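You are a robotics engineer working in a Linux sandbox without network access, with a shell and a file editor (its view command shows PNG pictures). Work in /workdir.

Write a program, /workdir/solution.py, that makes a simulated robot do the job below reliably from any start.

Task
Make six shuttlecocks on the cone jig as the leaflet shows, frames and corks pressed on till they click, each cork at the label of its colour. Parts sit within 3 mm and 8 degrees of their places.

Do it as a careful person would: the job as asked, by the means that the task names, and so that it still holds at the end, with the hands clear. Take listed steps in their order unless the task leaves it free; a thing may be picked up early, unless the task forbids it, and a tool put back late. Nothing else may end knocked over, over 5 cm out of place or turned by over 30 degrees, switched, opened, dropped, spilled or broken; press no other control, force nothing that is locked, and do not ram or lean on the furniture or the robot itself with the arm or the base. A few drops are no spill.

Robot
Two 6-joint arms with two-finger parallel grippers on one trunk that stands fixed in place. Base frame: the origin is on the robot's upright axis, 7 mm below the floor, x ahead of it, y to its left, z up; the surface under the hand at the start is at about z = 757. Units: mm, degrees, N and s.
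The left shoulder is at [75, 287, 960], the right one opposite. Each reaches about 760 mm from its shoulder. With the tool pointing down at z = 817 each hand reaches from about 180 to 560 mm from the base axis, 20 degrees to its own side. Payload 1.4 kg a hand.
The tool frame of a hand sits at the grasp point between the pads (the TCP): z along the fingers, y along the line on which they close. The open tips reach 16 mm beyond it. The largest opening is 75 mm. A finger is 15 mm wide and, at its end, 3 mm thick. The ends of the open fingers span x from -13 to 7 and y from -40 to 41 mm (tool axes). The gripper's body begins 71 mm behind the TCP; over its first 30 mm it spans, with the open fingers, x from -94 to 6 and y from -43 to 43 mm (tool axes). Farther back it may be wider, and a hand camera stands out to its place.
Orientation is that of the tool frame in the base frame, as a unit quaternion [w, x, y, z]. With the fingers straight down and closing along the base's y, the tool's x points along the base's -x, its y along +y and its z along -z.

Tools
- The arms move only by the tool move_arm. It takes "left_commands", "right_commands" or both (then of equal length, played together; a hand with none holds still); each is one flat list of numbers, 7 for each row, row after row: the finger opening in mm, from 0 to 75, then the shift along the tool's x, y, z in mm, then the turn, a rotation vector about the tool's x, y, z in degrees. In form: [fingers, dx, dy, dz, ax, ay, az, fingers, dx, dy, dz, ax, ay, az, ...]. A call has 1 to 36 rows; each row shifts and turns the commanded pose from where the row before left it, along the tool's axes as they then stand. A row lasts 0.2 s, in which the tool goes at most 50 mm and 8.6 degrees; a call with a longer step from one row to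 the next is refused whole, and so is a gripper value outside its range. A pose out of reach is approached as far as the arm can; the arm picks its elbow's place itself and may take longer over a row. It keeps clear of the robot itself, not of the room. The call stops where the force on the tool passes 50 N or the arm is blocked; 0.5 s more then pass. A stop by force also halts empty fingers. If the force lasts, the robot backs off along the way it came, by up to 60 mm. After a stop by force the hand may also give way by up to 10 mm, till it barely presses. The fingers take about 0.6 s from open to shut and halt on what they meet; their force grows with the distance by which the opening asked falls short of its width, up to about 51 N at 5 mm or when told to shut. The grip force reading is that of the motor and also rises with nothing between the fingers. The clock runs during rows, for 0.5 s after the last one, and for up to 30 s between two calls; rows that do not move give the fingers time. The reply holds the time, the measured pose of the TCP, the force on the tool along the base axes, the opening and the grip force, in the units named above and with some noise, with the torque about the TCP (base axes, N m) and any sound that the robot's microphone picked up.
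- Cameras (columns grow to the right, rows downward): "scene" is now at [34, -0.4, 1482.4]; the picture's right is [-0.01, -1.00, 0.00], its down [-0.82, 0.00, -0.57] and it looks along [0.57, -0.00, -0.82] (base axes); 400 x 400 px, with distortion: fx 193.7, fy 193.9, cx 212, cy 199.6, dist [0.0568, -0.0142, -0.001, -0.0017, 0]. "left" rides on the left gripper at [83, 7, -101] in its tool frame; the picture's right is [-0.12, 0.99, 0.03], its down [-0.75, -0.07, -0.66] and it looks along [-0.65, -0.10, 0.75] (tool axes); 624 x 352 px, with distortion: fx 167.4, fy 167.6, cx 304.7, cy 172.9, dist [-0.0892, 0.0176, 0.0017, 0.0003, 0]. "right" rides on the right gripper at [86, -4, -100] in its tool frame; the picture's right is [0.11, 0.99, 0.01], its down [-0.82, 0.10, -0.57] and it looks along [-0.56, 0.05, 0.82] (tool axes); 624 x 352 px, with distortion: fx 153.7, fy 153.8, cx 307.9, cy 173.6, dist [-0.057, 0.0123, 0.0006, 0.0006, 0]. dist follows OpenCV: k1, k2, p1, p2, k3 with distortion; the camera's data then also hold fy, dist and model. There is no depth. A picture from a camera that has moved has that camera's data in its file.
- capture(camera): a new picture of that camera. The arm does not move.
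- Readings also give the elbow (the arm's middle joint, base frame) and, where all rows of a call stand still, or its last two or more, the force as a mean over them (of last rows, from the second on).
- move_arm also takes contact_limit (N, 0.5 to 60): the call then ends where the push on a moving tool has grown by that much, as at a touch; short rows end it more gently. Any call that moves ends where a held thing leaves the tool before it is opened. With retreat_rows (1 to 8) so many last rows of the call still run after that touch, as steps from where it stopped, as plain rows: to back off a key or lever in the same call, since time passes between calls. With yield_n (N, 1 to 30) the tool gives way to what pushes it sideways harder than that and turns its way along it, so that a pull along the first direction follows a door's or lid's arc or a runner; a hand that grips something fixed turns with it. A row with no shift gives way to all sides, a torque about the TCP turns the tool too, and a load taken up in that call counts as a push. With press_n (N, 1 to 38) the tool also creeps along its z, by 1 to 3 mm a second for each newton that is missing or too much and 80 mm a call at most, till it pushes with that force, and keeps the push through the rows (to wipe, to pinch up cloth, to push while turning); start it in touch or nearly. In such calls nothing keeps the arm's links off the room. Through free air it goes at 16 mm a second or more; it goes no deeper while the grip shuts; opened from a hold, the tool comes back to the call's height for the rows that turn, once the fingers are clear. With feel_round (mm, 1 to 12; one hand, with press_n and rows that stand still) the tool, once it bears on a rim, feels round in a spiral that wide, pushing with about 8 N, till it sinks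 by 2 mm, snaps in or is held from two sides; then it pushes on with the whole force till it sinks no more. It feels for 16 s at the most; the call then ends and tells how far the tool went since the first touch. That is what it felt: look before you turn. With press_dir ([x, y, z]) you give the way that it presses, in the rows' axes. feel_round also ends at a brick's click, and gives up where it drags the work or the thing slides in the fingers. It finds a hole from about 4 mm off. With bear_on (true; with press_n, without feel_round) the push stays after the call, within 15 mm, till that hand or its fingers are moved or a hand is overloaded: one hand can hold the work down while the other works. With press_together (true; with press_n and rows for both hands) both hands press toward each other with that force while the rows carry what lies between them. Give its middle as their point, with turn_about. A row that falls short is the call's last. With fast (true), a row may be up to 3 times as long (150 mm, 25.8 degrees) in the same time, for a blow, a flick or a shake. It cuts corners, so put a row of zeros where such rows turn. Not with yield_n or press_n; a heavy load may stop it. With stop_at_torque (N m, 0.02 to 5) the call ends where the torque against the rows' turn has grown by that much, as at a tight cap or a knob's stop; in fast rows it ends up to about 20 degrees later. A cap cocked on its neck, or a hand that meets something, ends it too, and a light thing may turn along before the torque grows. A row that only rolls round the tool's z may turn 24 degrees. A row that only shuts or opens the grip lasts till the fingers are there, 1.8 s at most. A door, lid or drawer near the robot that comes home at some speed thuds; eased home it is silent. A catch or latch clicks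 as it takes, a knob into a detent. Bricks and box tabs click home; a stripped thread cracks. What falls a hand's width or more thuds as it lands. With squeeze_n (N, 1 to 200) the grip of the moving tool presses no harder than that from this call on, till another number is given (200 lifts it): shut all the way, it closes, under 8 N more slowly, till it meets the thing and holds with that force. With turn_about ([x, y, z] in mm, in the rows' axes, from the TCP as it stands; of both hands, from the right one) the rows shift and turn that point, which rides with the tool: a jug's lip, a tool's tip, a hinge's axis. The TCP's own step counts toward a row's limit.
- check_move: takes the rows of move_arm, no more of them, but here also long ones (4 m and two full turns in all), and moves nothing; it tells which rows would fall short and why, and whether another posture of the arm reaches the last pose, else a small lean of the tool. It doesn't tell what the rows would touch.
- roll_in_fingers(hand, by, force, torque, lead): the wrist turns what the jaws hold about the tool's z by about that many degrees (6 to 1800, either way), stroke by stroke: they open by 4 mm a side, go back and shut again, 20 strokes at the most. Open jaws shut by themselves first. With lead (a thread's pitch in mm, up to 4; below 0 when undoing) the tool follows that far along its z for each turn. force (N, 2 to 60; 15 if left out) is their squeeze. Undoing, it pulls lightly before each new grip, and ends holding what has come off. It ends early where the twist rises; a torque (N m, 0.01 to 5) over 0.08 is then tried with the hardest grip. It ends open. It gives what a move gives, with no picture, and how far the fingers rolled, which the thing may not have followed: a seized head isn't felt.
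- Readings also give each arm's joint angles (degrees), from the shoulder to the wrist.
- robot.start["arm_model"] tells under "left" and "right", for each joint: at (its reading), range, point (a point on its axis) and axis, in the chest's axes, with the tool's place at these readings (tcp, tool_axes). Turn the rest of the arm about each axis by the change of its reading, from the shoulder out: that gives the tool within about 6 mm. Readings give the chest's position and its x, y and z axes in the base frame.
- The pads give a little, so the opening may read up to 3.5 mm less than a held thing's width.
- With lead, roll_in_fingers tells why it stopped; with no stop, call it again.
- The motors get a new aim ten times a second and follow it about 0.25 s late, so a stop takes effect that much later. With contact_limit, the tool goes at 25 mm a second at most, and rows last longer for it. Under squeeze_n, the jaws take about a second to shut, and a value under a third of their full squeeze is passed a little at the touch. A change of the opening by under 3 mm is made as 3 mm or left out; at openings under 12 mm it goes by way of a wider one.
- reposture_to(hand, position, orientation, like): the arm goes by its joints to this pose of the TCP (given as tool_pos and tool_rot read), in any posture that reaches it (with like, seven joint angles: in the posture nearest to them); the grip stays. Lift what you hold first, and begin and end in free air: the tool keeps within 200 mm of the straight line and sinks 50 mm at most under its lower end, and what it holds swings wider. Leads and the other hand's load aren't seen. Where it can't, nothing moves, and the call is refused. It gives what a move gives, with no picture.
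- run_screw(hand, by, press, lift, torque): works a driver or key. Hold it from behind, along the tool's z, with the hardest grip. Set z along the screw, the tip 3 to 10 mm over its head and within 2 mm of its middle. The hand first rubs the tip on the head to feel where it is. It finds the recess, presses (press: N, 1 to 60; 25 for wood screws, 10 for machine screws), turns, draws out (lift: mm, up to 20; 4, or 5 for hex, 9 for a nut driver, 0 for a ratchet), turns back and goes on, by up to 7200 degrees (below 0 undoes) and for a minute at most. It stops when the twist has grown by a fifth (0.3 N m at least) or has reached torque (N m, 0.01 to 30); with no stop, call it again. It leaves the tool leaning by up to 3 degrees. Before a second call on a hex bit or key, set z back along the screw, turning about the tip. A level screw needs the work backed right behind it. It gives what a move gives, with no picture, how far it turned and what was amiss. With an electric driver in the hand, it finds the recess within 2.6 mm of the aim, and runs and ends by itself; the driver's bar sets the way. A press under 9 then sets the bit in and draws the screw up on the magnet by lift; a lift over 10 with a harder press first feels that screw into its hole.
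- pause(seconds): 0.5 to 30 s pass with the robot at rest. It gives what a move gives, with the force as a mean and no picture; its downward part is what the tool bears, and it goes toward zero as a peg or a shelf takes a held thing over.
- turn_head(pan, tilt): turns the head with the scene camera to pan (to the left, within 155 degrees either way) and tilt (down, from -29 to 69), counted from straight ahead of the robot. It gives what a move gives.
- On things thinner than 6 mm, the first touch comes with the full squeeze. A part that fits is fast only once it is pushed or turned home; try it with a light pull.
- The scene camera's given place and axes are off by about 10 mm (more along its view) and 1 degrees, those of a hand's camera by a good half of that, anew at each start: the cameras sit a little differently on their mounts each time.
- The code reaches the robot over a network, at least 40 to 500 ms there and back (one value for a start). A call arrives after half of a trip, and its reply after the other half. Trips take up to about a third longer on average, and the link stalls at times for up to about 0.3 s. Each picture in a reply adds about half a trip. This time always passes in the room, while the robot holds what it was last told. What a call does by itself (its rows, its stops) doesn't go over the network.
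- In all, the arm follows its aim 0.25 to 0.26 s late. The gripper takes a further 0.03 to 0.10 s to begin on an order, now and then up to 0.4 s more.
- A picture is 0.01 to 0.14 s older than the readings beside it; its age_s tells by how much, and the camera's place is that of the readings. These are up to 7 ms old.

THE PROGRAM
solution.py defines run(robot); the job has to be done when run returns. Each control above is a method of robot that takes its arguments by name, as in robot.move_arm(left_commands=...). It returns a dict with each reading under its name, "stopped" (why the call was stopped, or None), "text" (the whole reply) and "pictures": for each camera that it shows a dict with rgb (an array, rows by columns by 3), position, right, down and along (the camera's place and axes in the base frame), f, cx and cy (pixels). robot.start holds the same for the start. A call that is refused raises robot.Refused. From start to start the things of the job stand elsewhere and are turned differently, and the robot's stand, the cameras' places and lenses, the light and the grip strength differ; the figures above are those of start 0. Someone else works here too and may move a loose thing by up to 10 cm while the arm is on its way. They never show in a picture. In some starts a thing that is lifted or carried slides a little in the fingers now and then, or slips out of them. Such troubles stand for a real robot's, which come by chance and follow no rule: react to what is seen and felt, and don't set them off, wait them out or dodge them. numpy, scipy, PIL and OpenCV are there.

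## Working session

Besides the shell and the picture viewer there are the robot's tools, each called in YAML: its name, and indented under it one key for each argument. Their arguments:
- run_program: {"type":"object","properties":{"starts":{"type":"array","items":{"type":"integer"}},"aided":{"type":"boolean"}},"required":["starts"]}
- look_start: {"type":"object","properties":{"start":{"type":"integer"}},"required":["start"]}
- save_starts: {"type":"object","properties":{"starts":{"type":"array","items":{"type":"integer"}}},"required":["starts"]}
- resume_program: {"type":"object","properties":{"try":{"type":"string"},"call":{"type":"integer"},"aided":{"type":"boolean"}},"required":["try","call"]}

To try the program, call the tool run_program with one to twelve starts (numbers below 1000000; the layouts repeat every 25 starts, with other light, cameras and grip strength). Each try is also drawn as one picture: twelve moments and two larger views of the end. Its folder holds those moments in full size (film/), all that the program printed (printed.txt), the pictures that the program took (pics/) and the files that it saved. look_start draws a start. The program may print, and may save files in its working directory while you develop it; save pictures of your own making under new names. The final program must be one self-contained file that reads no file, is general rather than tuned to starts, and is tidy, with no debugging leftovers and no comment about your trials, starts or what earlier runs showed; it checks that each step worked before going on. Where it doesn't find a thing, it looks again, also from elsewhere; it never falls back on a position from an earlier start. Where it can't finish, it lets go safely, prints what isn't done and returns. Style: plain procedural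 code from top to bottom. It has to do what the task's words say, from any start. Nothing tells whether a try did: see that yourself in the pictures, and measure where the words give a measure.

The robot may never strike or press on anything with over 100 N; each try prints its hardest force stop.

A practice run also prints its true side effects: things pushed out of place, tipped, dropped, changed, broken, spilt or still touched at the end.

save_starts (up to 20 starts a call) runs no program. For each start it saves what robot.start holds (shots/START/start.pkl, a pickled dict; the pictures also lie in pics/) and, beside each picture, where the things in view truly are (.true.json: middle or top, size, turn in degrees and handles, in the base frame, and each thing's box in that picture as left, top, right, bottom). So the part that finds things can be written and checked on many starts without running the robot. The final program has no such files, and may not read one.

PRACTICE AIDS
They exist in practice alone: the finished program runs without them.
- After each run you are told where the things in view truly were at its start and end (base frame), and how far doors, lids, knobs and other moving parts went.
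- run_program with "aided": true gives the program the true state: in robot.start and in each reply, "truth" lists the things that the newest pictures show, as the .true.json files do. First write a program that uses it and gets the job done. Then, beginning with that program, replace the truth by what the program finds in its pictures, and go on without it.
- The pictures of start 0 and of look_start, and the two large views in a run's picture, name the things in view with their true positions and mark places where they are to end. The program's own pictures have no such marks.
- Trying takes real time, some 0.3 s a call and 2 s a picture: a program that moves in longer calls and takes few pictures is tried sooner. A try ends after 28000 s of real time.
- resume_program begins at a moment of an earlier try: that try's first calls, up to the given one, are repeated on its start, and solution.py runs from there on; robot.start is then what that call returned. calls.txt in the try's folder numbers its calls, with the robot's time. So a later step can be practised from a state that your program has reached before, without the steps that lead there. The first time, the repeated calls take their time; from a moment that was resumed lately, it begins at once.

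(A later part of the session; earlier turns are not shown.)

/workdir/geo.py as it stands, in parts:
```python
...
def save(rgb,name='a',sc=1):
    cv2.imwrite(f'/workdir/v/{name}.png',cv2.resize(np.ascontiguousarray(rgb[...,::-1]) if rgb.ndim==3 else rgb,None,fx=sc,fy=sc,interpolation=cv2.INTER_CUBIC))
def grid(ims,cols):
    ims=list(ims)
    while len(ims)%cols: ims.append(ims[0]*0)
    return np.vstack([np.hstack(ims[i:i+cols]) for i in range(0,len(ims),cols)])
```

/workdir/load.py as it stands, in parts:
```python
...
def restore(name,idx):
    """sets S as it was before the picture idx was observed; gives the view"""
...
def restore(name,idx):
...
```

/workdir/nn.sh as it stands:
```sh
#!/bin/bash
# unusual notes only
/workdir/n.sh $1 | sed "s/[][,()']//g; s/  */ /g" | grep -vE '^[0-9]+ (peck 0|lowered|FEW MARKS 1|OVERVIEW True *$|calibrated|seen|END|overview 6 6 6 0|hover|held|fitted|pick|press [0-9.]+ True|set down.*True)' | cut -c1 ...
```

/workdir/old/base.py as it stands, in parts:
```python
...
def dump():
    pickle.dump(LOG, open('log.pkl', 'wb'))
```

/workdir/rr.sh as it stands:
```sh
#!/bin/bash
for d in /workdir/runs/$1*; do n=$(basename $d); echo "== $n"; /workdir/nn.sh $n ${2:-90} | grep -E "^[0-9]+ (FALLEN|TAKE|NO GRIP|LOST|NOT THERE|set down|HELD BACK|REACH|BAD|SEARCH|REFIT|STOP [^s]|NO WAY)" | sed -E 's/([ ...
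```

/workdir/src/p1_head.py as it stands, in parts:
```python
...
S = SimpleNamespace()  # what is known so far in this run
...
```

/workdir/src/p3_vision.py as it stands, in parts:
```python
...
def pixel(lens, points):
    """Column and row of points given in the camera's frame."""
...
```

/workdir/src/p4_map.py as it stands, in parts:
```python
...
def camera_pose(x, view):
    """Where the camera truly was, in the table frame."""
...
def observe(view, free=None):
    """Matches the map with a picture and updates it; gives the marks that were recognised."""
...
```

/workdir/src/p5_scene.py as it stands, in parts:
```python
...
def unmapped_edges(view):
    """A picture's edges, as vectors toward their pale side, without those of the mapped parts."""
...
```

```bash
cd /workdir && ./rr.sh 043_start35[245] 80 70
```

```text
== 043_start352
82 LOST crown staged drop 8;94 NOT THERE cork 675 231;106 FALLEN? crown 0.51 691 215 13 48 -15 -86;116 TAKE left 53 2.75 -0.13 -36 64 3.1 1.9 -1.4;131 set down 460 240 38 False;143 FALLEN? crown 0.26 585 31 46 14 -6.4 98;154 FALLEN? crown 0.28 577 36 47 12 6.4 99 ;184 NOT THERE frame 498 305;196 FALLEN? crown 0.67 466 287 6.5 5.5 3. -99;205 FALLEN crown 0.66 467 287 6. 7.9 4.1 -99;212 TAKE left 52 14 0.02 -32 64 0.5 1.1 -0.7;222 set down 460 340 33 False;228 NOT THERE crown 464 367;240 FALLEN? crown 0.68 452 380 17 -26 85 -45;247 TAKE left 31 96 0.01 48 0.00 -3.1 -0.5 -4.1;255 NOT THERE crown 446 320;271 FALLEN? crown 0.61 436 333 23 -18 92 -33;278 TAKE left -1.61 96 0.01 8 43 -2.4 -0.7 -2.7;288 set down 480 240 33 False;320 NOT THERE crown 484 264;336 FALLEN? crown 0.67 479 278 22 23 90 -35;343 TAKE left -19 80 0.01 52 0.00 -1.2 0.3 -3.3;375 NOT THERE crown 393 275 ;387 FALLEN? crown 0.71 405 278 20 87 29 -38;395 TAKE left -20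 22 0.00 52 42 -0.8 0.6 -3.2;405 set down 440 360 19 False;466 LOST frame staged drop 1;509 FALLEN? frame 0.27 411 50 16 -97 7. -23;520 FALLEN? frame 0.30 445 16 28 98 -1.6 -18;591 LOST frame staged drop 3;610 FALLEN? frame 0.27 411 50 15 -97 5.8 -21;621 FALLEN? frame 0.29 444 17 26 98 -0. -15;627 NOT THERE frame 311 -246;639 FALLEN? frame 0.87 304 -245 15 -94 24 -21;646 TAKE right 10 -28 -0.00 8 0.70 -2.7 -1.4 -0.9;660 FALLEN? frame 0.27 411 50 15 -97 5.3 -21;671 FALLEN? frame 0.29 444 16 27 98 1.1 -17;701 NOT THERE frame 326 -257;713 FALLEN? frame 0.89 324 -254 16 -81 51 -25;717 REACH;721 REACH;732 TAKE left 45 32 -0.00 -36 35 1.6 -0.2 -2.5;754 FALLEN? frame 0.27 411 50 15 -97 5.9 -21;765 FALLEN? frame 0.29 444 15 28 97 -3.3 -20;794 SEARCH frame;809 FALLEN? frame 0.27 410 50 14 -97 6.1 -21;821 FALLEN? frame 0.30 444 16 27 98 -0.3 -18;824 SEARCH frame;828 SEARCH frame;1009 LOST cork staged drop 3;1064 FALLEN? frame 0.23 410 51 15 -97 5.3 -19;1075 FALLEN? frame 0.29 434 25 18 -33 -89 -30;1078 SEARCH frame;1091 FALLEN? frame 0.27 410 51 16 -97 4.2 -20;1103 FALLEN? frame 0.29 435 25 18 -30 -87 -39;1106 SEARCH frame;1110 SEARCH frame
== 043_start354
99 LOST crown staged drop 6;111 REFIT crown;242 LOST frame staged drop 8;254 NOT THERE frame 595 -77;266 FALLEN? frame 0.84 584 -77 15 -88 39 -25;276 TAKE right 45 -44 0.24 -36 24 1.2 -0.3 3.5;350 NOT THERE frame 304 -149;365 LOST frame staged drop 5;405 NOT THERE frame 334 36 ;417 FALLEN? frame 0.90 331 32 15 -78 -57 -25 ;421 REACH;425 REACH;429 REACH;429 NO GRIP;442 FALLEN? frame 0.30 430 103 26 100 -1.9 -2.3;451 FALLEN frame 0.32 423 98 19 -21 93 -28;460 FALLEN? frame 0.23 612 137 16 -15 -95 -27;466 NOT THERE frame 335 34;478 FALLEN? frame 0.90 332 32 14 -78 -56 -25;482 REACH;486 REACH;499 TAKE right 46 -11 0.25 -36 26 2.3 0.9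 -0.2;747 LOST cork staged drop 8;757 NOT THERE cork 341 92;769 FALLEN? cork 0.53 339 89 15 0. 0. 100;779 TAKE right 11 5.75 0.00 12 25 0. -0.4 -2.8;789 set down 320 80 -0. False;795 NOT THERE cork 319 78;807 FALLEN? cork 0.61 317 78 19 0. 0. 100;817 TAKE right 11 4.30 0.00 12 23 -0.5 0.3 -0.8;833 NOT THERE cork 319 82;845 FALLEN? cork 0.55 317 81 18 0. 0. 100;855 TAKE right 11 4.12 0.00 12 22 -0.9 -1.9 -2.6;865 set down 320 80 0. False;871 NOT THERE cork 319 81;883 FALLEN? cork 0.49 319 79 16 0. 0. 100;893 TAKE right 11 4.31 0.00 12 22 -1.4 -1.5 -2.9;903 set down 320 80 0. False;909 NOT THERE cork 318 81;921 FALLEN? cork 0.48 318 80 15 0. 0. 100;931 TAKE right 11 3.97 0.00 12 22 -0.6 -0.8 -2.4;941 set down 320 80 0. False;947 NOT THERE cork 318 81;959 FALLEN? cork 0.49 319 79 16 0. 0. 100;969 TAKE right 11 4.19 0.00 12 22 -0.9 -0.8 -3.3;979 set down 320 80 -0. False;985 NOT THERE cork 320 78 ;997 FALLEN? cork 0.48 319 79 16 0. 0. 100;1007 TAKE right 11 4.30 0.00 12 22 -0.4 -0.6 -1.7;1017 set down 320 80 0. False;1023 NOT THERE cork 322 77;1035 FALLEN? cork 0.48 320 79 16 0. 0. 100;1045 TAKE right 11 4.61 0.00 12 22 -0.5 -0.8 -1.2;1055 set down 320 80 -0. False;1061 NOT THERE cork 322 77;1090 SEARCH cork;1099 NOT THERE cork 320 80;1102 SEARCH cork;1109 NOT THERE cork 322 76;1112 SEARCH cork;1119 NOT THERE cork 327 74;1138 FALLEN? cork 0.48 319 79 16 0. 0. 100;1148 TAKE right 11 4.32 -0.00 12 22 -0.5 -1.5 -1.4;1158 set down 320 80 0. False;1164 NOT THERE cork 322 78 ;1176 FALLEN? cork 0.48 320 80 16 0. 0. 100;1186 TAKE right 11 4.44 0.00 12 22 -0.1 -0.7 -3.7;1196 set down 320 80 -0. False;1202 NOT THERE cork 322 78;1214 FALLEN? cork 0.49 320 78 16 0. 0. 100
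== 043_start355
30 NOT THERE crown 413 107;112 LOST crown staged drop 5;129 FALLEN? crown 0.64 496 58 17 10 -2.5 -99;138 FALLEN crown 0.67 495 58 16 10 -1.1 -99;148 TAKE right 53 -30 -0.03 -32 58 -0.1 0.9 0. ;158 set down 480 -260 29 False;169 NOT THERE frame 602 -286;175 NOT THERE crown 481 -257 ;187 FALLEN? crown 0.25 650 -281 21 -78 -3.6 -61;196 FALLEN? crown 0.75 465 -230 18 -21 92 -32;205 FALLEN crown 0.77 465 -230 18 -21 91 -32;216 TAKE left 49 -19 0.25 -36 39 0.8 0.2 -1.2;355 LOST frame staged drop 4;366 NOT THERE frame 408 32;378 FALLEN? frame 0.04 635 -246 19 -59 -10 -79;389 FALLEN? frame 0.91 414 32 14 46 -85 -23 ;399 TAKE right -27 -103 -0.01 52 23 -1.3 0.1 -3.4;478 LOST frame staged drop 1;538 NO WAY frame 604 -284;538 NO WAY frame 604 -284;538 NO WAY frame 604 -284;538 NO WAY frame 604 -284;547 FALLEN? frame 0.04 648 -246 13 -95 -18 -24;558 FALLEN? frame 0.34 677 18 16 -27 -95 6.7;567 FALLEN frame 0.40 679 26 16 -3. -99 -12;578 FALLEN? frame 0.43 678 56 19 -68 19 -70;589 FALLEN frame 0.39 681 20 15 -11 -99 -5.4;592 SEARCH frame;605 FALLEN? frame 0.34 680 18 14 -9.9 -99 -6.9;614 FALLEN frame 0.42 679 26 17 -17 -98 -1.9;626 FALLEN? frame 0.42 677 56 20 -68 18 -70;637 FALLEN frame 0.37 682 18 14 -6.6 -99 -6.3;664 SEARCH frame;670 SEARCH frame;837 LOST cork staged drop 1;890 FALLEN? frame 0.33 684 -59 18 -23 91 -34;902 FALLEN frame 0.31 686 -53 15 -23 92 -30;911 FALLEN? frame 0.44 678 54 19 -71 18 -67;922 FALLEN frame 0.34 673 52 20 -5.7 14 -98;925 SEARCH frame;938 FALLEN? frame 0.35 684 -59 17 -27 90 -32;950 FALLEN frame 0.32 686 -54 15 -22 92 -30;959 FALLEN? frame 0.44 676 52 21 -70 19 -67;970 FALLEN frame 0.35 674 51 23 -35 28 -89;973 SEARCH frame;977 SEARCH frame
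```

```bash
cd /workdir && grep -n "cork" old/src041/p5_scene.py fall.py | cut -c1-170; echo; cat e21.py | cut -c1-200; echo; cat e20.py | cut -c1-200 | head -60; cat load.py; cat dev.py xr.py
```

```text
old/src041/p5_scene.py:226:        return place + change[:3], axes @ rot(np.r_[change[3:] / 25, 0] * (kind != 'cork'))
old/src041/p5_scene.py:242:        for lean, step in LEANS[:1] if kind == 'cork' else LEANS:
fall.py:49:        for lean, step in LEANINGS[:1 if kind == 'cork' else None]:

from ed import sub, cut
sub('p7', "(75, -75) if sideways", "(90, -90) if sideways")
sub('p7', "    if abs(grip.slant - tilt) < 27:\n", "    if abs(grip.slant - tilt) < TOPPLES[part.kind]:\n")
sub('p7', '''        turn, tilt = axes @ tool_axes(spin, slant), np.clip(slant, *TILT_RANGE)
''', '''        turn, lean = axes @ tool_axes(spin, slant), abs(slant - np.clip(slant, *TILT_RANGE))
''')
cut('p7', "            cost = (abs(slant - tilt) / 4", "            grips.append(", '''            cost = (lean / 5 + 14 * (lean >= TOPPLES[fallen.kind]) + (abs(slant - 16) + swing) / 30
                    + 12 * abs(turn[2, 1]) - gap / 2 - height / 3
                    + .7 * max(10 - room, 0) + 3 * max(2 - room, 0) + .25 * max(26 - spare, 0))
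''')
sub('p7', "        room = min(pose[0][2] - hand_depth(hand, turn, opening),\n", "        room = min(2 + 2 * (pose[0][2] - hand_depth(hand, turn, opening)),\n")
sub('p1', "TILT_RANGE = (-36, 52)\n", "TILT_RANGE = (-36, 52)\nTOPPLES = {'crown': 42, 'frame': 30, 'cork': 30}  # a part that is let go with more lean falls over\n")

from ed import sub, cut
sub('p4', '''    options = []
    for kind in KINDS:
        place = part_place(S.x, part, MARK[kind])
''', '''    options = []
    for kind in KINDS[min(seat.level for seat in S.seats):]:
        place = part_place(S.x, part, MARK[kind])
''')
sub('p7', '''def best_yaw(hand, kind, foot, tilt, ignore):
    """The cost and the yaw of the best way to hold a part here with this tilt."""
    best = np.inf, 0.
    for swing in (0, 15, -15, 30, -30, 45, -45, 60, -60, 75, -75):
''', '''def best_yaw(kind, foot, ignore, hand, tilt, sideways=False):
    """The cost and the yaw of the best way to hold a part here with this tilt."""
    best = np.inf, 0.
    for swing in (75, -75) if sideways else (0, 15, -15, 30, -30, 45, -45, 60, -60, 75, -75):
''')
sub('p7', "best_yaw(hand, kind, foot, tilt, ignore)\n", "best_yaw(kind, foot, ignore, hand, tilt)\n")
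sub('p7', '''        (cost, yaw), (next_cost, _) = (best_yaw(hand, part.kind, grid[index], tilt, [part])
                                       for hand, tilt in (grip, next_grip))
''', '''        (cost, yaw), (next_cost, _) = (best_yaw(part.kind, grid[index], [part], *way) for way in (grip, next_grip))
''')
sub('p7', "for hand, _ in (grip, next_grip))", "for hand, *_ in (grip, next_grip))")
sub('p7', '''    """Grips round a fallen part at a height, each with the tilt that holds the part most nearly upright."""''',
 '''    """Grips round a fallen part at a height; their slant is the tilt that would hold the part upright."""''')
sub('p7', '''        turn, tilt = axes @ tool_axes(spin, slant), int(np.clip(slant, -36, 52))
''', '''        turn, tilt = axes @ tool_axes(spin, slant), np.clip(slant, *TILT_RANGE)
''')
sub('p7', "opening=opening, tilt=tilt, cost=cost", "opening=opening, slant=slant, cost=cost")
sub('p7', '''def off_wall(hand, pose):''', '''def landing(part, near, grip):
    """The tilt and the spots for setting a fallen part on its foot, or else on its side for a better grip."""
    tilt = np.clip(grip.slant, *TILT_RANGE)
    if abs(grip.slant - tilt) < 27:
        return tilt, free_spots(part, near, (grip.hand, tilt), (grip.hand, 16))
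    tilt = np.clip(grip.slant - 100 * np.sign(grip.slant), *TILT_RANGE)
    return tilt, free_spots(part, near, (grip.hand, tilt, grip.slant > 0), (grip.hand, 48, True))


def off_wall(hand, pose):''')
sub('p1', "WAISTS = {", "TILT_RANGE = (-36, 52)\nWAISTS = {")
sub('p1', "# and the heights at which they can be gripped, each with their width there.", "# the tool's tilts for setting them down, and the heights for gripping them, each with their width there.")
sub('p8', "        spots = free_spots(part, fallen.place, (grip.hand, grip.tilt), (grip.hand, 16))\n", "        grip.tilt, spots = landing(part, fallen.place, grip)\n")
sub('p8', "fallen.score > .44 and", "fallen.score > (.37 if kind == 'cork' else .44) and")
import os; os.environ["OMP_NUM_THREADS"]=os.environ["OPENBLAS_NUM_THREADS"]="1"
import glob
for _f in sorted(glob.glob('/workdir/src/p*.py')): exec(compile(open(_f).read(),_f,'exec'))
from geo import log, shots, save, grid, start
np.set_printoptions(suppress=True,linewidth=200)
KIND={'feather crown':'crown','nylon frame':'frame'}
class Replay:
    def __init__(s,d): s.start=d
    def capture(s,camera): return s.d
def view_of(d):
    S.robot.d=d; S.reply=d; return capture(list(d['pictures'])[0])
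import pickle
def rlog(name): return pickle.load(open(glob.glob(f'/workdir/runs/{name}/log.pkl')[0],'rb'))
def commands(L,h):
    p,R=read_pose(h,L[0][2]); out=[]
    for i,(n,kw,d) in enumerate(L):
        if n=='move_arm' and h+'_commands' in kw:
            for r in np.reshape(kw[h+'_commands'],(-1,7)): p=p+R@r[1:4].round(1); R=R@rot(np.radians(r[4:].round(2)))
            out.append((i,p,R,d))
    return out
def plot(series,w=300,hh=130,title='',ylim=None):
    im=np.full((hh,w,3),255,np.uint8); A=np.concatenate([np.asarray(s,float) for s in series]); lo,hi=ylim or (A.min(),A.max()+1e-9)
    Y=lambda v:int(hh-5-(v-lo)/(hi-lo)*(hh-10))
    cv2.line(im,(0,Y(0)),(w,Y(0)),(200,200,200))
    for s,c in zip(series,[(200,0,0),(0,0,220),(0,150,0),(0,0,0),(200,120,0),(150,0,150)]):
        pts=np.array([[int(3+i*(w-6)/max(len(s)-1,1)),Y(v)] for i,v in enumerate(s)],np.int32); cv2.polylines(im,[pts],False,c,1,cv2.LINE_AA)
        for p in pts: cv2.circle(im,tuple(map(int,p)),1,c,-1)
    cv2.putText(im,'%s %.2f..%.2f'%(title,lo,hi),(3,10),0,.35,(0,0,0)); cv2.rectangle(im,(0,0),(w-1,hh-1),(0,0,0)); return im
import os
def picfiles(name,L=None):
    D=os.path.dirname(glob.glob(f'/workdir/runs/{name}/log.pkl')[0]); L=L or rlog(name)
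    fs=sorted([f for f in glob.glob(D+'/pics/*.png') if '/000_' not in f],key=lambda f:int(f.split('/')[-1].split('_')[0]))
    idx=[i for i,(n,kw,d) in enumerate(L) if n=='capture']
    assert len(idx)==len(fs),(len(idx),len(fs))
    return dict(zip(idx,fs))
def jac(h,q):
    p,R=forward(h,q); return np.array([np.r_[(forward(h,q+d)[0]-p)/1000,turn_of(forward(h,q+d)[1]@R.T)]*1e5 for d in np.eye(6)*1e-5]).T
_C={}
def restore(name,idx):
    """sets S as it was before the picture idx was observed; gives the view"""
    if name not in _C:
        _C.clear(); D=os.path.dirname(glob.glob(f'/workdir/runs/{name}/log.pkl')[0]); L=rlog(name); _C[name]=L,picfiles(name,L),pickle.load(open(D+'/snaps.pkl','rb')); S.lens={}
    L,P,SN=_C[name]
    if idx is None: return sorted(SN)
    vars(S).update(pickle.loads(SN[idx])); keep=S.reply
    d=dict(L[idx][2]); c=L[idx][1]['camera']; d['pictures']={c:dict(d['pictures'][c],rgb=cv2.imread(P[idx])[...,::-1])}
    S.robot=Replay(L[0][2]); S.robot.d=d
    S.reply=next(L[j][2] for j in range(idx,-1,-1) if L[j][0]!='capture'); v=capture(c); S.reply=keep; return v
cv2.setNumThreads(1)
_restore=restore
def restore(name,idx):
    v=_restore(name,idx)
    if idx is not None:
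        S.parts=[p for p in S.parts if getattr(p,'state','standing')=='standing']
        for p in S.parts: p.sightings=getattr(p,'sightings',0); p.base=getattr(p,'base',0); p.relays=getattr(p,'relays',0)
        if isinstance(S.leaflet,tuple): S.leaflet=None
        S.strays=getattr(S,'strays',[])
    return v
# ---------------------------------------------------------------- development harness
import pickle, traceback, time
np.set_printoptions(suppress=True, linewidth=200, precision=1)
class Rec:
    def __init__(s, robot):
        s.robot, s.start, s.Refused, s.log, s.truth = robot, robot.start, robot.Refused, [], None
        s.note('start', {}, robot.start)
    def note(s, name, kw, r):
        d = dict(r); d['pictures'] = {c: {k: v for k, v in p.items() if k != 'rgb'} for c, p in (r.get('pictures') or {}).items()}
        if r.get('truth'): s.truth = r['truth']
        s.log.append((name, kw, d))
        if r.get('stopped'): say('STOP', r['stopped'][:70])
        if name == 'move_arm' and 'out of reach' in r['text']: say('REACH')
        heard = r.get('text', '').partition('heard')[2][:30].split('\n')[0]
        if heard and 'snap' not in heard: say('HEARD', heard)
    def __getattr__(s, name):
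        def call(**kw):
            try: r = getattr(s.robot, name)(**kw)
            except s.Refused as e: say('REFUSED', str(e)[:100]); raise
            s.note(name, kw, r); return r
        return call
NOTES, SNAPS = [], {}
def say(*a):
    NOTES.append('[%d] ' % (len(S.robot.log) - 1) + ' '.join('%.2f' % v if isinstance(v, (float, np.floating)) else str(v) for v in a))
_capture = capture
def capture(camera):
    view = _capture(camera)
    SNAPS[len(S.robot.log) - 1] = pickle.dumps({k: v for k, v in vars(S).items() if k not in ('robot', 'lens')})
    return view
def harness(main):
    def run(robot):
        rec = Rec(robot); t0 = time.time()
        try: main(rec)
        except Exception: NOTES.append(traceback.format_exc()); print(NOTES[-1][-600:])
        say('END', time.time() - t0, time.process_time())
        pickle.dump(rec.log, open('log.pkl', 'wb')); pickle.dump(SNAPS, open('snaps.pkl', 'wb')); open('notes.txt', 'w').write('\n'.join(NOTES) + '\n')
    return run
run = harness(run)
```

```bash
cd /workdir && cat src/p3_vision.py | sed -n 1,322p
```

```text
# ---------------------------------------------------------------- matching models with pictures

def make_lens(picture):
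    matrix = np.array([[picture['f'], 0, picture['cx']],
                       [0, picture.get('fy', picture['f']), picture['cy']], [0, 0, 1.]])
    dist = np.array(picture.get('dist', np.zeros(5)), float)
    rows, columns = picture['rgb'].shape[:2]
    grid = np.stack(np.meshgrid(np.arange(columns), np.arange(rows)), -1).astype(float)
    flat = cv2.undistortPointsIter(grid.reshape(-1, 1, 2), matrix, dist, None, None, (3, 60, 1e-9))
    rays = np.dstack([flat.reshape(rows, columns, 2), np.ones((rows, columns))])
    rays /= np.linalg.norm(rays, axis=2, keepdims=True)
    return SimpleNamespace(matrix=matrix, dist=dist, rays=rays.astype(np.float32),
                           size=np.array([columns, rows]), f=picture['f'], rim=min((flat ** 2).sum(2).max(), 7.))


def pixel(lens, points):
    """Column and row of points given in the camera's frame."""
    z = np.maximum(points[..., 2], np.hypot(points[..., 0], points[..., 1]) / 3.3 + 1e-6)
    x, y = points[..., 0] / z, points[..., 1] / z
    k1, k2, p1, p2, k3 = lens.dist
    r2 = np.minimum(x * x + y * y, lens.rim)  # the lens model holds only within the picture
    gain = 1 + r2 * (k1 + r2 * (k2 + r2 * k3))
    bent = np.stack([x * gain + 2 * p1 * x * y + p2 * (r2 + 2 * x * x),
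                     y * gain + p1 * (r2 + 2 * y * y) + 2 * p2 * x * y], -1)
    return bent * np.diag(lens.matrix)[:2] + lens.matrix[:2, 2]


def ray(lens, uv):
    return unit(cv2.getRectSubPix(lens.rays, (1, 1), (float(uv[0]), float(uv[1])))[0, 0].astype(float))


def shape_of(kind):
    """A kind's layers, with heights counted from its mark."""
    return [(form, r0, h0 - MARK[kind], r1, h1 - MARK[kind], side, top)
            for form, r0, h0, r1, h1, side, top in LAYERS[kind]]


def stack_shape(level):
    """The layers of the first parts of a shuttlecock, with heights from the crown's mark."""
    rise = {kind: SEATED[kind] - SEATED['crown'] - MARK['crown'] for kind in KINDS}
    return [(form, r0, h0 + rise[kind], r1, h1 + rise[kind], side, top)
            for kind in KINDS[:level] for form, r0, h0, r1, h1, side, top in LAYERS[kind]]


def outline(lens, shape, centre, axes):
    """Pixels whose hull encloses a shape; centre and axes are in the camera's frame."""
    rings = [ring for layer in shape for ring in (layer[1:3], layer[3:5])]
    if shape[-1][0] == 'dome':
        radius, height = rings[-1]
        rings += [(radius * np.cos(a), height + radius * np.sin(a)) for a in (.5, 1., 1.5)]
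    a = np.linspace(0, 2 * np.pi, 16, endpoint=False)
    points = np.vstack([np.c_[r * np.cos(a), r * np.sin(a), a * 0 + h] for r, h in rings])
    if shape[0][0] == 'label':
        points[:, 0] = np.clip(points[:, 0], -LABEL_HALF[0], LABEL_HALF[0])
    return pixel(lens, centre + S.x[SCALE] * points @ axes.T)


def window(lens, pixels, margin):
    low = np.clip(np.floor(pixels.min(0) - margin).astype(int), 0, lens.size)
    high = np.clip(np.ceil(pixels.max(0) + margin + 1).astype(int), 0, lens.size)
    return slice(low[1], high[1]), slice(low[0], high[0])


def hide(free, pixels, margin=2):
    hull = cv2.convexHull(np.round(pixels).astype(np.int32))
    cv2.fillConvexPoly(free, hull, 0)
    cv2.polylines(free, [hull], True, 0, 2 * margin + 1)


def inside(distance):
    """Share of each pixel in which a signed distance is below zero."""
    slope = np.hypot(*np.gradient(distance))
    return np.clip(.5 - distance / np.maximum(slope, 1e-6), 0, 1)


def draw(shape, rays, centre, axes):
    """The faces of a shape as [coverage, usual brightness, shading terms]."""
    eye = (-(centre @ axes) / S.x[SCALE]).astype(np.float32)
    rays = rays @ axes.astype(np.float32)
    dx, dy, dz = np.moveaxis(rays, 2, 0)
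    if shape[0][0] == 'label':
        x, y = eye[0] - dx * eye[2] / np.minimum(dz, -.02), eye[1] - dy * eye[2] / np.minimum(dz, -.02)
        label, text = (inside(x - a) * inside(-x - a) * inside(np.abs(y) - b) for a, b in (LABEL_HALF, TEXT_HALF))
        return [[label - text, 1., [y / LABEL_HALF[1]]], [text, .7, [y / LABEL_HALF[1]]]]
    level, steep = np.hypot(dx, dy) + 1e-6, np.maximum(np.abs(dz), .06)
    miss = np.abs(eye[0] * dy - eye[1] * dx) / level
    nearest = eye[2] - dz * (eye[0] * dx + eye[1] * dy) / level ** 2
    slant, above = (level / steep) ** 2, eye[2] > 0
    across = unit(np.float32([eye[1], -eye[0], 0]))

    def circle(r, h):
        return inside(np.hypot(miss, (h - nearest) * level / steep) - r)

    def offsets(r, h):
        start = eye - np.float32([0, 0, h])
        offset = (start - rays * (rays @ start)[..., None]) / r
        return offset @ across, offset @ np.cross(unit(start), across)

    layers = []
    for form, r0, h0, r1, h1, side, top in shape if above else shape[::-1]:
        taper = (r1 - r0) / (h1 - h0)
        h = np.clip(nearest + taper * miss / np.sqrt(slant * np.maximum(slant - taper ** 2, 1e-12)), h0, h1)
        cover = circle(r0 + taper * (h - h0), h)
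        u, v = np.clip(offsets((r0 + r1) / 2, h1 if form == 'dome' else (h0 + h1) / 2), -1.5, 1.5)
        if form == 'well':
            cover = circle(r1, h1)
            through = np.minimum(cover, circle(r0, h0))
            new = [[cover - through, side, [u]], [through, top, [v]]]
        elif form == 'ring':
            cover = np.maximum(cover - np.minimum(circle(RING_BORE, h0), circle(RING_BORE, h1)), 0)
            new = [[cover, side, [u, v]]]
        elif form == 'ribs':
            new = [[cover * (1 - layers[-1][0][0]), side, [u * u]]]
            cover = 0
        elif form == 'dome':
            cover = np.maximum(cover, inside(np.hypot(u, v) - 1) * inside(v - .15))
            new = [[cover, side, [u, v, np.sqrt(np.maximum(1.05 - u * u - v * v, .05))]]]
        elif form == 'skirt':
            new = [[cover, side, [u, v, u * u]]]
        else:
            lid = np.minimum(circle(r1, h1) if above else circle(r0, h0), cover)
            new = [[cover - lid, side, [u]], [lid, top, [u, v]]]
        for face in sum(layers, []):
            face[0] = face[0] * (1 - cover)
        layers.append(new)
    return sum(layers if above else layers[::-1], [])


def template(faces):
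    return blur(sum(cover * grey for cover, grey, _ in faces).astype(np.float32), .8)


def shading_terms(faces):
    return np.dstack([cover * term for cover, _, terms in faces for term in [1] + terms]).astype(np.float32)


def detail(image, sigma):
    return image - blur(image, sigma)


def free_detail(image, free):
    """The fine detail of the free pixels, untouched by what covers the others."""
    mask = free.astype(np.float32)
    return (image - blur(image * mask[..., None], 2.5) / (blur(mask, 2.5)[..., None] + 1e-6)) * mask[..., None]


def match_map(view, shape, centre, axes, radius):
    """Correlation of the drawn shape with the picture, for shifts of up to radius pixels."""
    rows, columns = window(view.lens, outline(view.lens, shape, centre, axes), 3)
    rays = view.lens.rays[rows, columns]
    if min(rays.shape[:2]) < 6:
        return np.zeros((2 * radius + 1, 2 * radius + 1), np.float32)
    image = view.vivid if shape[0][0] == 'label' else view.bright
    padded = cv2.copyMakeBorder(image, radius, radius, radius, radius, cv2.BORDER_CONSTANT)
    area = padded[rows.start:rows.stop + 2 * radius, columns.start:columns.stop + 2 * radius]
    return cv2.matchTemplate(area, detail(template(draw(shape, rays, centre, axes)), 4), cv2.TM_CCOEFF_NORMED)


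def search(view, shape, centre, axes, radius):
    """The centre, moved across the picture to where the shape matches best."""
    scores = match_map(view, shape, centre, axes, radius)
    dv, du = np.mgrid[-radius:radius + 1, -radius:radius + 1]
    best = np.argmax(scores - .1 * (du ** 2 + dv ** 2) / radius ** 2)
    return ray(view.lens, pixel(view.lens, centre) + [du.flat[best], dv.flat[best]]) * length(centre)


def fit(view, free, shape, centre, axes, freedoms=3):
    """Fits a shape to the picture to a fraction of a pixel, each face with a colour of its own.

    The freedoms are, in this order: two across the picture, the distance, and two of tilt.
    Gives its centre and axes in the camera's frame, their covariance, and the share of the
    picture's detail that the shape explains; or None if too little of it is in free view.
    """
    lens, distance = view.lens, length(centre)
    area = window(lens, outline(lens, shape, centre, axes), 5)
    rays = lens.rays[area]
    if min(rays.shape[:2]) < 8:
        return None
    data = free_detail((view.chroma if shape[0][0] == 'label' else view.rgb)[area], free[area])
    crisp = draw(shape, rays, centre, axes)[shape[0][0] == 'skirt':]
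    near = cv2.dilate((sum(face[0] for face in crisp) > .3).astype(np.uint8), disc_kernel(3)) > 0
    used = near & (free[area] > 0)
    if used.sum() < max(30, .45 * near.sum()):
        return None
    along = centre / distance
    across = unit(np.cross([0, 1, 0], along))
    steps = np.zeros((5, 6))
    steps[:3, :3] = np.array([across * .2 / lens.f, np.cross(along, across) * .2 / lens.f, along * .01]) * distance
    steps[3:, 3:] = .01 * axes.T[:2]
    steps, leash = steps[:freedoms], 1 / np.array([15., 15., 3., 15., 15.])[:freedoms] ** 2
    wanted, weight, total = data[used], np.ones(used.sum()), np.zeros(len(steps))
    for _ in range(2 + 2 * freedoms):
        terms = shading_terms(draw(shape, rays, centre, axes))
        basis = free_detail(blur(terms, .7), free[area])[used].astype(float)
        for _ in range(2):
            weighted = basis * weight[:, None]
            solver = np.linalg.solve(weighted.T @ basis + .02 * np.eye(basis.shape[1]), weighted.T)
            colours = solver @ wanted
            rest = wanted - basis @ colours
            energy = np.zeros(used.shape, np.float32)
            energy[used] = (rest ** 2).sum(1)
            energy = blur(energy, 1.)[used]
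            weight = 1 / (1 + energy / (4 * np.median(energy) + 1e-6))
        slopes = []
        for step in steps:
            change = shading_terms(draw(shape, rays, centre + step[:3], rot(step[3:]) @ axes)) - terms
            slope = free_detail(blur(change @ colours.astype(np.float32), .7), free[area])[used]
            slopes.append(slope - basis @ (solver @ slope))
        slopes = np.array(slopes)
        noise = 10 * weight @ (rest ** 2).sum(1) / weight.sum() + 1e-6
        information = np.einsum('n,knc,lnc->kl', weight, slopes, slopes) / noise
        pull = np.einsum('n,knc,nc->k', weight, slopes, rest) / noise
        move = np.linalg.solve(information + np.diag(leash), pull - leash * total)
        move *= min(1, 5 / (np.abs(move).max() + 1e-9))
        total += move
        centre, axes = centre + move @ steps[:, :3], rot(move @ steps[:, 3:]) @ axes
        if np.abs(move).max() < .1:
            break
    score = 1 - (rest ** 2).sum() / ((wanted ** 2).sum() + 1e-6)
    spread = steps.T @ np.linalg.inv(information + 1e-4 * np.eye(len(steps))) @ steps
    sideways = .15 ** 2 + (.15 * distance / lens.f) ** 2
    spread[:3, :3] += sideways * np.eye(3) + (.008 * distance / max(score, .2)) ** 2 * np.outer(along, along)
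    return SimpleNamespace(centre=centre, axes=axes, spread=spread, score=score, mm_per_pixel=length(centre) / lens.f)


def recognised(shape, match):
    """Whether a fit is good enough; close up, feathers and print show that the models lack."""
    return bool(match) and match.score > min(.5, 8 * match.mm_per_pixel / shape[0][1])


def pattern_of(rgb, mask):
    return unit(np.tanh(10 * free_detail(np.log(np.maximum(blur(rgb, .6), 0) + 12), mask)).ravel())


def take_imprint(view, shape, centre, axes):
    """How a part in the fingers looks, and the points in the camera's frame that its pixels show."""
    area = window(view.lens, outline(view.lens, shape, centre, axes), 2)
    faces = draw([layer for layer in shape if layer[0] != 'ribs'], view.lens.rays[area], centre, axes)
    mask = (sum(face[0] for face in faces) > .3).astype(np.uint8)
    mask = cv2.dilate(mask, disc_kernel(int(shape[0][0] == 'ring'))) * free_pixels(view)[area]
    return SimpleNamespace(points=view.lens.rays[area] * (length(centre) - 8), mask=mask,
                           pattern=pattern_of(view.rgb[area], mask))


def likeness_to(imprint, view, shift):
    """How well a picture shows the part of an imprint, shifted in the camera's frame."""
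    pixels = pixel(view.lens, imprint.points + shift).astype(np.float32)
    return imprint.pattern @ pattern_of(cv2.remap(view.rgb, pixels, None, cv2.INTER_CUBIC), imprint.mask)


def finger_corners(hand, opening):
    """The outline of both fingers in the tool frame."""
    signs = np.array([[SIDE[hand]], [-SIDE[hand]]])
    return np.stack([FINGERS[..., 0], signs * (FINGERS[..., 1] + opening / 2), FINGERS[..., 2]], -1)


def mount_of(hand, error):
    place, axes = S.mount[hand]
    return place + error[:3], rot(error[3:]) @ axes


def finger_edges(hand, opening, error):
    """Pixels along the fingers' outline and their outward normals, for a given mount error."""
    points, ways = [], []
    for corners in finger_corners(hand, opening):
        for a, b, count in zip(corners, corners[1:], (4, 10, 5, 2, 4, 10)):
            points.append(a + np.outer(np.arange(1, count + 1) / (count + 1), b - a))
            ways.append(np.tile((b - a) * np.sign(corners[0, 1]), (count, 1)))
    place, axes = mount_of(hand, error)
    points, ways = np.vstack(points) - place, np.vstack(ways)
    pixels = pixel(S.lens[hand], points @ axes)
    along = pixel(S.lens[hand], (points + .01 * ways) @ axes) - pixels
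    return pixels, along[:, ::-1] * [-1, 1] / np.linalg.norm(along, axis=1, keepdims=True)


def rise_across(image, pixels, normals, shifts):
    def sample(extra):
        spots = pixels[:, None] + normals[:, None] * (shifts + extra)[:, None]
        return ndimage.map_coordinates(image, [spots[..., 1], spots[..., 0]], order=1, mode='nearest')
    return sample(.7) - sample(-.7)


def find_mount(hand, views):
    """The error of the hand camera's given mount, from where it sees the open fingers."""
    opening = views[0].opening
    images = [blur(view.rgb[..., 1], .6) for view in views]
    coarse = np.log(blur(np.mean(images, 0), 2.) + 10)
    span = np.arange(-16., 17., 2.)
    guesses = [np.array([x, y, z, 0, 0, 0]) for x in span for y in span for z in span]
    error = max(guesses, key=lambda guess: np.minimum(
        rise_across(coarse, *finger_edges(hand, opening, guess), np.zeros(1)), .2).sum())
    sigma = np.array([6., 6., 6., .008, .008, .008])
    for reach in (5., 4., 3., 2., 2., 2.):
        pixels, normals = finger_edges(hand, opening, error)
        shifts = np.arange(-reach, reach + .01, .1)
        rises = np.vstack([rise_across(image, pixels, normals, shifts) for image in images])
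        rises = ndimage.gaussian_filter1d(rises, 3, axis=1)
        found = shifts[rises.argmax(1)]
        weight = ((rises.max(1) > 6) & (np.abs(found) < reach - .05)) / (.01 * reach ** 3 + found ** 2)
        slopes = np.stack([((finger_edges(hand, opening, error + step)[0] - pixels) * normals).sum(1)
                           for step in np.diag(sigma * .01)], 1) * 100
        slopes = np.tile(slopes, (len(images), 1))
        weighted = .25 * slopes.T * weight
        error = error + sigma * np.linalg.solve(weighted @ slopes + np.eye(6), weighted @ found - error / sigma)
    return error


def free_pixels(view):
    """Mask of the pixels that the gripper doesn't cover."""
    free = np.zeros(view.rgb.shape[:2], np.uint8)
    free[2:-2, 2:-2] = 1
    if view.camera in HANDS:
        place, axes = mount_of(view.camera, S.x[ARM[view.camera]][MOUNT])
        for corners in finger_corners(view.camera, view.opening):
            pixels = pixel(view.lens, (np.vstack([corners, corners[-1] - [15, 0, 25]]) - place) @ axes)
            hide(free, pixels[2:])
            hide(free, pixels[[0, 1, 2, 6, 7]])
        body = np.array([[x, y, z] for x in (-60, 6) for y in (-45, 45) for z in (-68, -130)])
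        hide(free, pixel(view.lens, (body - place) @ axes))
    return free
```

```bash
cd /workdir && grep -h "FALLEN.* cork" runs/0{38,39,40,42,43}_*/notes.txt -c | paste -sd' '; for d in runs/0{38,39,40,42,43}_*; do echo -n "$(basename $d): "; grep -E "LOST cork|FALLEN. cork 0.[4-9]" $d/notes.txt | sed "s/[][,()']//g; s/  */ /g" | awk '{printf "%s %s %s; ", $1,$2,$4}' | cut -c1-150; echo; done; sed -n '/^def grid/,/^def /p;/^def save/,/^def /p' geo.py
```

```text
1 2 0 0 2 0 5 2 0 0 0 0 0 0 0 9 0 0 0 0 0 0 0 0 0 2 2 2 0 2 16 0
038_start335: 577 LOST staged; 593 FALLEN? 0.76; 

038_start336: 775 LOST staged; 791 FALLEN? 0.57; 

038_start337: 1111 LOST staged; 

038_start338: 747 LOST staged; 

038_start339: 659 LOST staged; 675 FALLEN? 0.54; 

038_start340: 1254 LOST staged; 

039_start337: 659 LOST staged; 729 FALLEN? 0.44; 776 FALLEN? 0.56; 

039_start341: 703 LOST staged; 719 FALLEN? 0.45; 795 LOST stopped; 

039_start342: 926 LOST staged; 

039_start343: 
039_start344: 758 LOST staged; 

039_start345: 667 LOST staged; 

039_start346: 935 LOST staged; 

039_start347: 1110 LOST staged; 

040_start337: 879 LOST staged; 

040_start342: 688 LOST staged; 

040_start343: 814 LOST staged; 

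040_start347: 862 LOST staged; 

040_start348: 
040_start349: 792 LOST staged; 

042_start337: 
042_start342: 
042_start347: 704 LOST staged; 

042_start348: 1323 LOST staged; 

042_start350: 989 LOST staged; 

042_start351: 649 LOST staged; 677 FALLEN? 0.58; 

043_start337: 667 LOST staged; 684 FALLEN? 0.41; 

043_start342: 737 LOST staged; 

043_start352: 1009 LOST staged; 

043_start353: 711 LOST staged; 728 FALLEN? 0.48; 

043_start354: 747 LOST staged; 769 FALLEN? 0.53; 807 FALLEN? 0.61; 845 FALLEN? 0.55; 883 FALLEN? 0.49; 921 FALLEN? 0.48; 959 FALLEN? 0.49; 997 FALLEN? 0.48; 1035 FA

043_start355: 837 LOST staged; 

def save(rgb,name='a',sc=1):
    cv2.imwrite(f'/workdir/v/{name}.png',cv2.resize(np.ascontiguousarray(rgb[...,::-1]) if rgb.ndim==3 else rgb,None,fx=sc,fy=sc,interpolation=cv2.INTER_CUBIC))
def grid(ims,cols):
def grid(ims,cols):
    ims=list(ims)
    while len(ims)%cols: ims.append(ims[0]*0)
    return np.vstack([np.hstack(ims[i:i+cols]) for i in range(0,len(ims),cols)])
```

```bash
cd /workdir && cat > t94.py <<'EOF'
from load import *
import re
cases=[]
for d in sorted(glob.glob('runs/0[34][89023]_*')):
    n=os.path.basename(d)
    if not os.path.exists(d+'/notes.txt') or n[:3] in ('030','032','033'): continue
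    k=0
    for l in open(d+'/notes.txt'):
        m=re.match(r'\[(\d+)\] FALLEN\?? cork ([\d.]+) \[(.*?)\]',l)
        if m and float(m[2])>.39 and k<3: cases.append((n,int(m[1]),np.array(m[3].split(),float))); k+=1
out=[];data=[]
for n,i,p in cases:
    ids=[j for j in restore(n,None) if j<=i][-3:]
    row=[];vs=[]
    for j in ids:
        v=restore(n,j); observe(v); eye,axes=camera_pose(S.x,v)
        u=pixel(v.lens,(p-eye)@axes)
        im=cv2.getRectSubPix(np.uint8(np.clip(v.rgb,0,255)),(40,40),tuple(map(float,u)))
        row.append(cv2.resize(im,None,fx=3,fy=3,interpolation=cv2.INTER_CUBIC)); vs.append((v,S.x.copy(),unmapped_edges(v)))
    cv2.putText(row[0],'%s %d'%(n[:3]+n[-4:],i),(2,10),0,.35,(255,255,0)); out+=row
    data.append((n,i,p,vs,{k:v for k,v in vars(S).items() if k!='robot'}))
save(grid(out,9)); pickle.dump(data,open('v/corks.pkl','wb'))
EOF
python3 t94.py 2>&1 | tail -3; cat src/p4_map.py | sed -n 60,321p
```

```text
    if view.camera == 'scene':
        return view.place + x[SCENE][:3] - x[TABLE] * UP, rot(x[SCENE][3:]) @ view.axes
    hand = view.camera
    axes = view.axes @ S.mount[hand][1].T
    place, axes = corrected(x, hand, view.joints, view.place - axes @ S.mount[hand][0], axes)
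    offset, turn = mount_of(hand, x[ARM[hand]][MOUNT])
    return place + axes @ offset, axes @ turn


def on_level(view, uv, height):
    """The point at a height over the table that a pixel shows."""
    eye, axes = camera_pose(S.x, view)
    way = axes @ ray(view.lens, uv)
    return eye + way * (height - eye[2]) / min(way[2], -.01)


def on_jig(x, point):
    return np.r_[x[JIG][:2], 0] + rot([0, 0, x[JIG][2]]) @ point * x[SCALE]


def seat_place(x, seat, height):
    return on_jig(x, [seat.row, seat.column, height]) + np.r_[x[seat.spot], 0] * (seat.level > 0)


def part_place(x, part, height=0.):
    return np.r_[x[part.spot], (part.base + height) * x[SCALE]]


def new_part(kind):
    return SimpleNamespace(kind=kind, hue=np.zeros(3), failures=0, relays=0, barred=[])


def enter(part, place, sigma, base=0.):
    """Enters a part in the map as standing at this place, with its foot at the height base."""
    part.spot = next(spot for spot in S.spots if all(spot != other.spot for other in S.parts))
    part.base, part.misses, part.sightings, part.known = base, 0, 0, False
    S.parts.append(part)
    S.x[part.spot] = place[:2]
    loosen(part.spot, sigma)


def forget(part):
    S.parts = [other for other in S.parts if other is not part]


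def landmarks():
    """Everything in the map that a picture can be matched with."""
    marks = [SimpleNamespace(part=part, seat=None, shape=shape_of(part.kind), height=MARK[part.kind])
             for part in S.parts]
    for seat in S.seats:
        shape, height = shape_of('cone'), PLATE_TOP + MARK['cone']
        if seat.level:
            shape, height = stack_shape(seat.level), SEATED['crown'] + MARK['crown']
        marks.append(SimpleNamespace(part=None, seat=seat, shape=shape, height=height))
    return marks + [SimpleNamespace(part=None, seat=None, shape=shape_of('label'), column=column)
                    for column in CONE_COLUMNS]


def mark_places(x, marks):
    return np.array([part_place(x, mark.part, mark.height) if mark.part
                     else seat_place(x, mark.seat, mark.height) if mark.seat
                     else on_jig(x, [LABEL_ROW, mark.column, PLATE_TOP]) for mark in marks])


def expected(x, view, marks):
    """Where marks lie in the camera's frame, and how that changes with the state."""
    eye, axes = camera_pose(x, view)
    places = mark_places(x, marks)
    centres = (places - eye) @ axes
    slopes = np.zeros((len(marks), 3, len(x)))
    own = range(len(x))[ARM.get(view.camera, SCENE)]
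    for i in [*range(JIG.stop), *own]:
        moved = x.copy()
        moved[i] += 1e-5
        if i in own or i == TABLE:
            new_eye, new_axes = camera_pose(moved, view)
            slopes[..., i] = ((places - new_eye) @ new_axes - centres) * 1e5
        else:
            slopes[..., i] = (mark_places(moved, marks) - places) @ axes * 1e5
    for slope, mark in zip(slopes, marks):
        if mark.part or (mark.seat and mark.seat.level):
            slope[:, (mark.part or mark.seat).spot] = axes[:2].T
    return centres, slopes


def loosen(indices, sigma, keep=0.):
    """Forgets (all but the share keep of) what is known about some entries of the state."""
    S.P[indices, :] *= keep
    S.P[:, indices] *= keep
    S.P[indices, indices] += np.diag(np.ones(indices.stop - indices.start) * sigma ** 2 * (1 - keep ** 2))


def update(view, marks):
    """Robust Kalman update with the fitted marks; gives those that agree with the rest."""
    if not marks:
        return []
    seen = np.array([mark.fit.centre for mark in marks]) / S.x[SCALE]
    whiten = np.array([np.linalg.inv(np.linalg.cholesky(mark.fit.spread[:3, :3])) for mark in marks])
    x, weight = S.x, np.ones(len(marks))
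    for _ in range(3):
        centres, slopes = expected(x, view, marks)
        slopes[..., SCALE] -= seen
        slopes = (whiten @ slopes).reshape(-1, len(x))
        news = np.einsum('nij,nj->ni', whiten, seen * x[SCALE] - centres).ravel() + slopes @ (x - S.x)
        shared = slopes @ S.P
        for _ in range(5):
            gain = np.linalg.solve(shared @ slopes.T + np.diag(np.repeat(1 / weight, 3)), shared).T
            misfit = ((news - slopes @ (gain @ news)).reshape(-1, 3) ** 2).sum(1)
            weight = 1 / (1 + misfit / 5)
        x = S.x + gain @ news
    S.x, S.P = x, S.P - gain @ shared
    S.P = (S.P + S.P.T) / 2
    return [mark for mark, value in zip(marks, misfit) if value < 25]


def in_picture(lens, centre):
    middle = lens.size / 2
    return centre[2] > .2 * length(centre) and np.all(np.abs(pixel(lens, centre) - middle) < middle - 8)


def best_turn(view, marks):
    """The turn of the camera that lines all marks up with the picture at once."""
    span = np.radians(np.arange(-12, 12.1, .75))
    turns = Rotation.from_rotvec(np.stack(np.meshgrid(span, span, span), -1).reshape(-1, 3)).as_matrix()
    votes = np.zeros(len(turns))
    for mark in marks:
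        scores = np.maximum(match_map(view, mark.shape, mark.centre, mark.axes, 60), 0) ** 3
        shift = pixel(view.lens, turns @ mark.centre) - pixel(view.lens, mark.centre)
        u, v = np.clip(np.round(shift).astype(int) + 60, 0, 120).T
        votes += blur(cv2.dilate(scores, disc_kernel(4)), 1.5)[v, u]
    return turns[np.argmax(votes)]


def match_marks(view, free):
    """Fits the marks that are in clear view, the nearest first; gives those that were tried."""
    marks, free = landmarks(), free.copy()
    axes = camera_pose(S.x, view)[1].T @ rot([0, 0, S.x[JIG][2]])
    for mark, centre, slope in zip(marks, *expected(S.x, view, marks)):
        across = np.cross(unit(centre), slope.T).T
        mark.centre, mark.axes, mark.fit = centre, axes, None
        mark.doubt = np.sqrt(np.trace(across @ S.P @ across.T)) * view.lens.f / length(centre)
        mark.clear = (length(centre) < (480 if view.camera in HANDS else 1500)
                      and (unit(centre) @ axes[:, 2] < -.17 or mark.shape[-1][0] == 'dome' and length(centre) < 220)
                      and in_picture(view.lens, centre))
    marks = sorted((mark for mark in marks if mark.centre[2] > .2 * length(mark.centre)),
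                   key=lambda mark: length(mark.centre))
    clear = [mark for mark in marks if mark.clear]
    adrift = len(clear) >= 4 and min(mark.doubt for mark in clear) > 4 and view.camera in HANDS
    turn = best_turn(view, clear) if adrift else np.eye(3)
    for mark in marks:
        centre, mark.axes = turn @ mark.centre, turn @ mark.axes
        if mark.clear:
            radius = 8 if adrift else int(np.clip(3 * mark.doubt + 1, 3, min(24, 22 * view.lens.f / length(centre))))
            mark.fit = fit(view, free, mark.shape, search(view, mark.shape, centre, mark.axes, radius), mark.axes)
            if mark.fit and length(pixel(view.lens, mark.fit.centre) - pixel(view.lens, centre)) > 2:
                mark.fit = max(mark.fit, fit(view, free, mark.shape, centre, mark.axes) or mark.fit,
                               key=lambda match: match.score)
        mark.found = recognised(mark.shape, mark.fit)
        if mark.found:
            centre = mark.fit.centre
            if mark.part and mark.part.kind == 'cork' or mark.shape[0][0] == 'label':
                mark.hue = hue_of(view, free, mark.shape, centre, mark.axes)
        if mark.shape[0][0] != 'label':
            hide(free, outline(view.lens, mark.shape, centre, mark.axes), 1)
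    return [mark for mark in marks if mark.fit]


def observe(view, free=None):
    """Matches the map with a picture and updates it; gives the marks that were recognised."""
    free = free_pixels(view) if free is None else free
    if view.camera in HANDS:
        hand = view.camera
        keep = np.exp(-length(view.joints - S.last_joints[hand]) / .3) * .8
        play = slice(ARM[hand].start + PLAY.start, ARM[hand].stop)
        S.x[play] *= keep
        loosen(play, play_spread(), keep)
        S.last_joints[hand] = view.joints
    marks = match_marks(view, free)
    if view.camera in HANDS and len(marks) > 2 and np.mean([mark.found for mark in marks]) < .5:
        loosen(play, 8 * play_spread())
        marks = match_marks(view, free)
    agreed = update(view, [mark for mark in marks if mark.found])
    for mark in marks:
        if mark.part and not mark.part.base and length(mark.centre) < 350:
            mark.part.misses += 1
    for mark in agreed:
        if mark.part:
            mark.part.misses = 0
            mark.part.sightings += view.camera in HANDS
            mark.part.hue = mark.part.hue + getattr(mark, 'hue', 0)
        elif not mark.seat:
            S.label_hues[mark.column] += mark.hue
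    for part, other in combinations(S.parts, 2):
        if part.kind == other.kind and length(S.x[part.spot] - S.x[other.spot]) < RADIUS[part.kind]:
            forget(other)
            S.stale = True
    return agreed


def probe(view, shape, place, reach, freedoms):
    """Looks for an upright shape near a place; gives its fit, with the place found, or None."""
    eye, axes = camera_pose(S.x, view)
    centre = (place - eye) @ axes
    if length(centre) > 320 or not in_picture(view.lens, centre):
        return None
    start = search(view, shape, centre, axes.T, int(reach * view.lens.f / length(centre)) + 1)
    match = fit(view, free_pixels(view), shape, start, axes.T, freedoms)
    if not recognised(shape, match):
        return None
    match.place, match.likeness = eye + axes @ match.centre, match_map(view, shape, match.centre, axes.T, 1).max()
    return match


def identify(view, part):
    """Finds out which kind of part stands about where this one is mapped; tells whether any does."""
    options = []
    for kind in KINDS[min(seat.level for seat in S.seats):]:
        place = part_place(S.x, part, MARK[kind])
        for reach in (5, 20):
            match = probe(view, shape_of(kind), place, reach, 3)
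            rise = abs(match.place[2] - place[2]) if match else np.inf
            if rise < 7 and (match.likeness > .3 or kind == part.kind and not part.misses and match.score > .5):
                options.append((match.score + match.likeness - .05 * rise, kind, match.place))
    if options:
        _, kind, place = max(options, key=lambda option: option[0])
        if kind != part.kind or length(place[:2] - S.x[part.spot]) > 4:
            say('IDENTIFIED', part.kind, kind, S.x[part.spot], place[:2])
            forget(part)
            part.kind, part.hue = kind, np.zeros(3)
            enter(part, place, 4.)
            observe(view)
    return bool(options) and any(other is part for other in S.parts)


def level_seen(view, seat):
    """How many parts a picture shows on a cone, or None if it doesn't tell."""
    for level, kind in reversed(list(enumerate(('cone', *KINDS)))):
        solid = [layer for layer in shape_of(kind) if layer[0] not in ('ring', 'ribs')]
        place = seat_place(S.x, seat, SEATED[kind] + MARK[kind])
        match = probe(view, solid, place, 4, 2)
        if match and length(match.place - place) < 4.5 and (kind == 'cork' or match.likeness > .2):
            return level
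    return None


def hue_of(view, free, shape, centre, axes):
    """Votes for red, green and blue from a cork's stripe or a label, more for a better view."""
    area = window(view.lens, outline(view.lens, shape, centre, axes), 5)
    faces = draw(shape, view.lens.rays[area], centre, axes)
    first, last = (np.maximum(blur(face[0], .7) - .5, 0) ** 2 * free[area] for face in (faces[0], faces[-1]))
    if min(first.sum(), last.sum()) < .05:
        return np.zeros(3)
    colour = np.tensordot(first, view.rgb[area], 2) / first.sum()
    if shape[0][0] != 'label':
        colour = colour * last.sum() / np.tensordot(last, view.rgb[area] + 1, 2)
    return (colour / colour.mean() - 1) * first.sum()


def colour_of(hue):
    return COLOURS[np.argmax(hue)] if length(hue) > .1 else None
```

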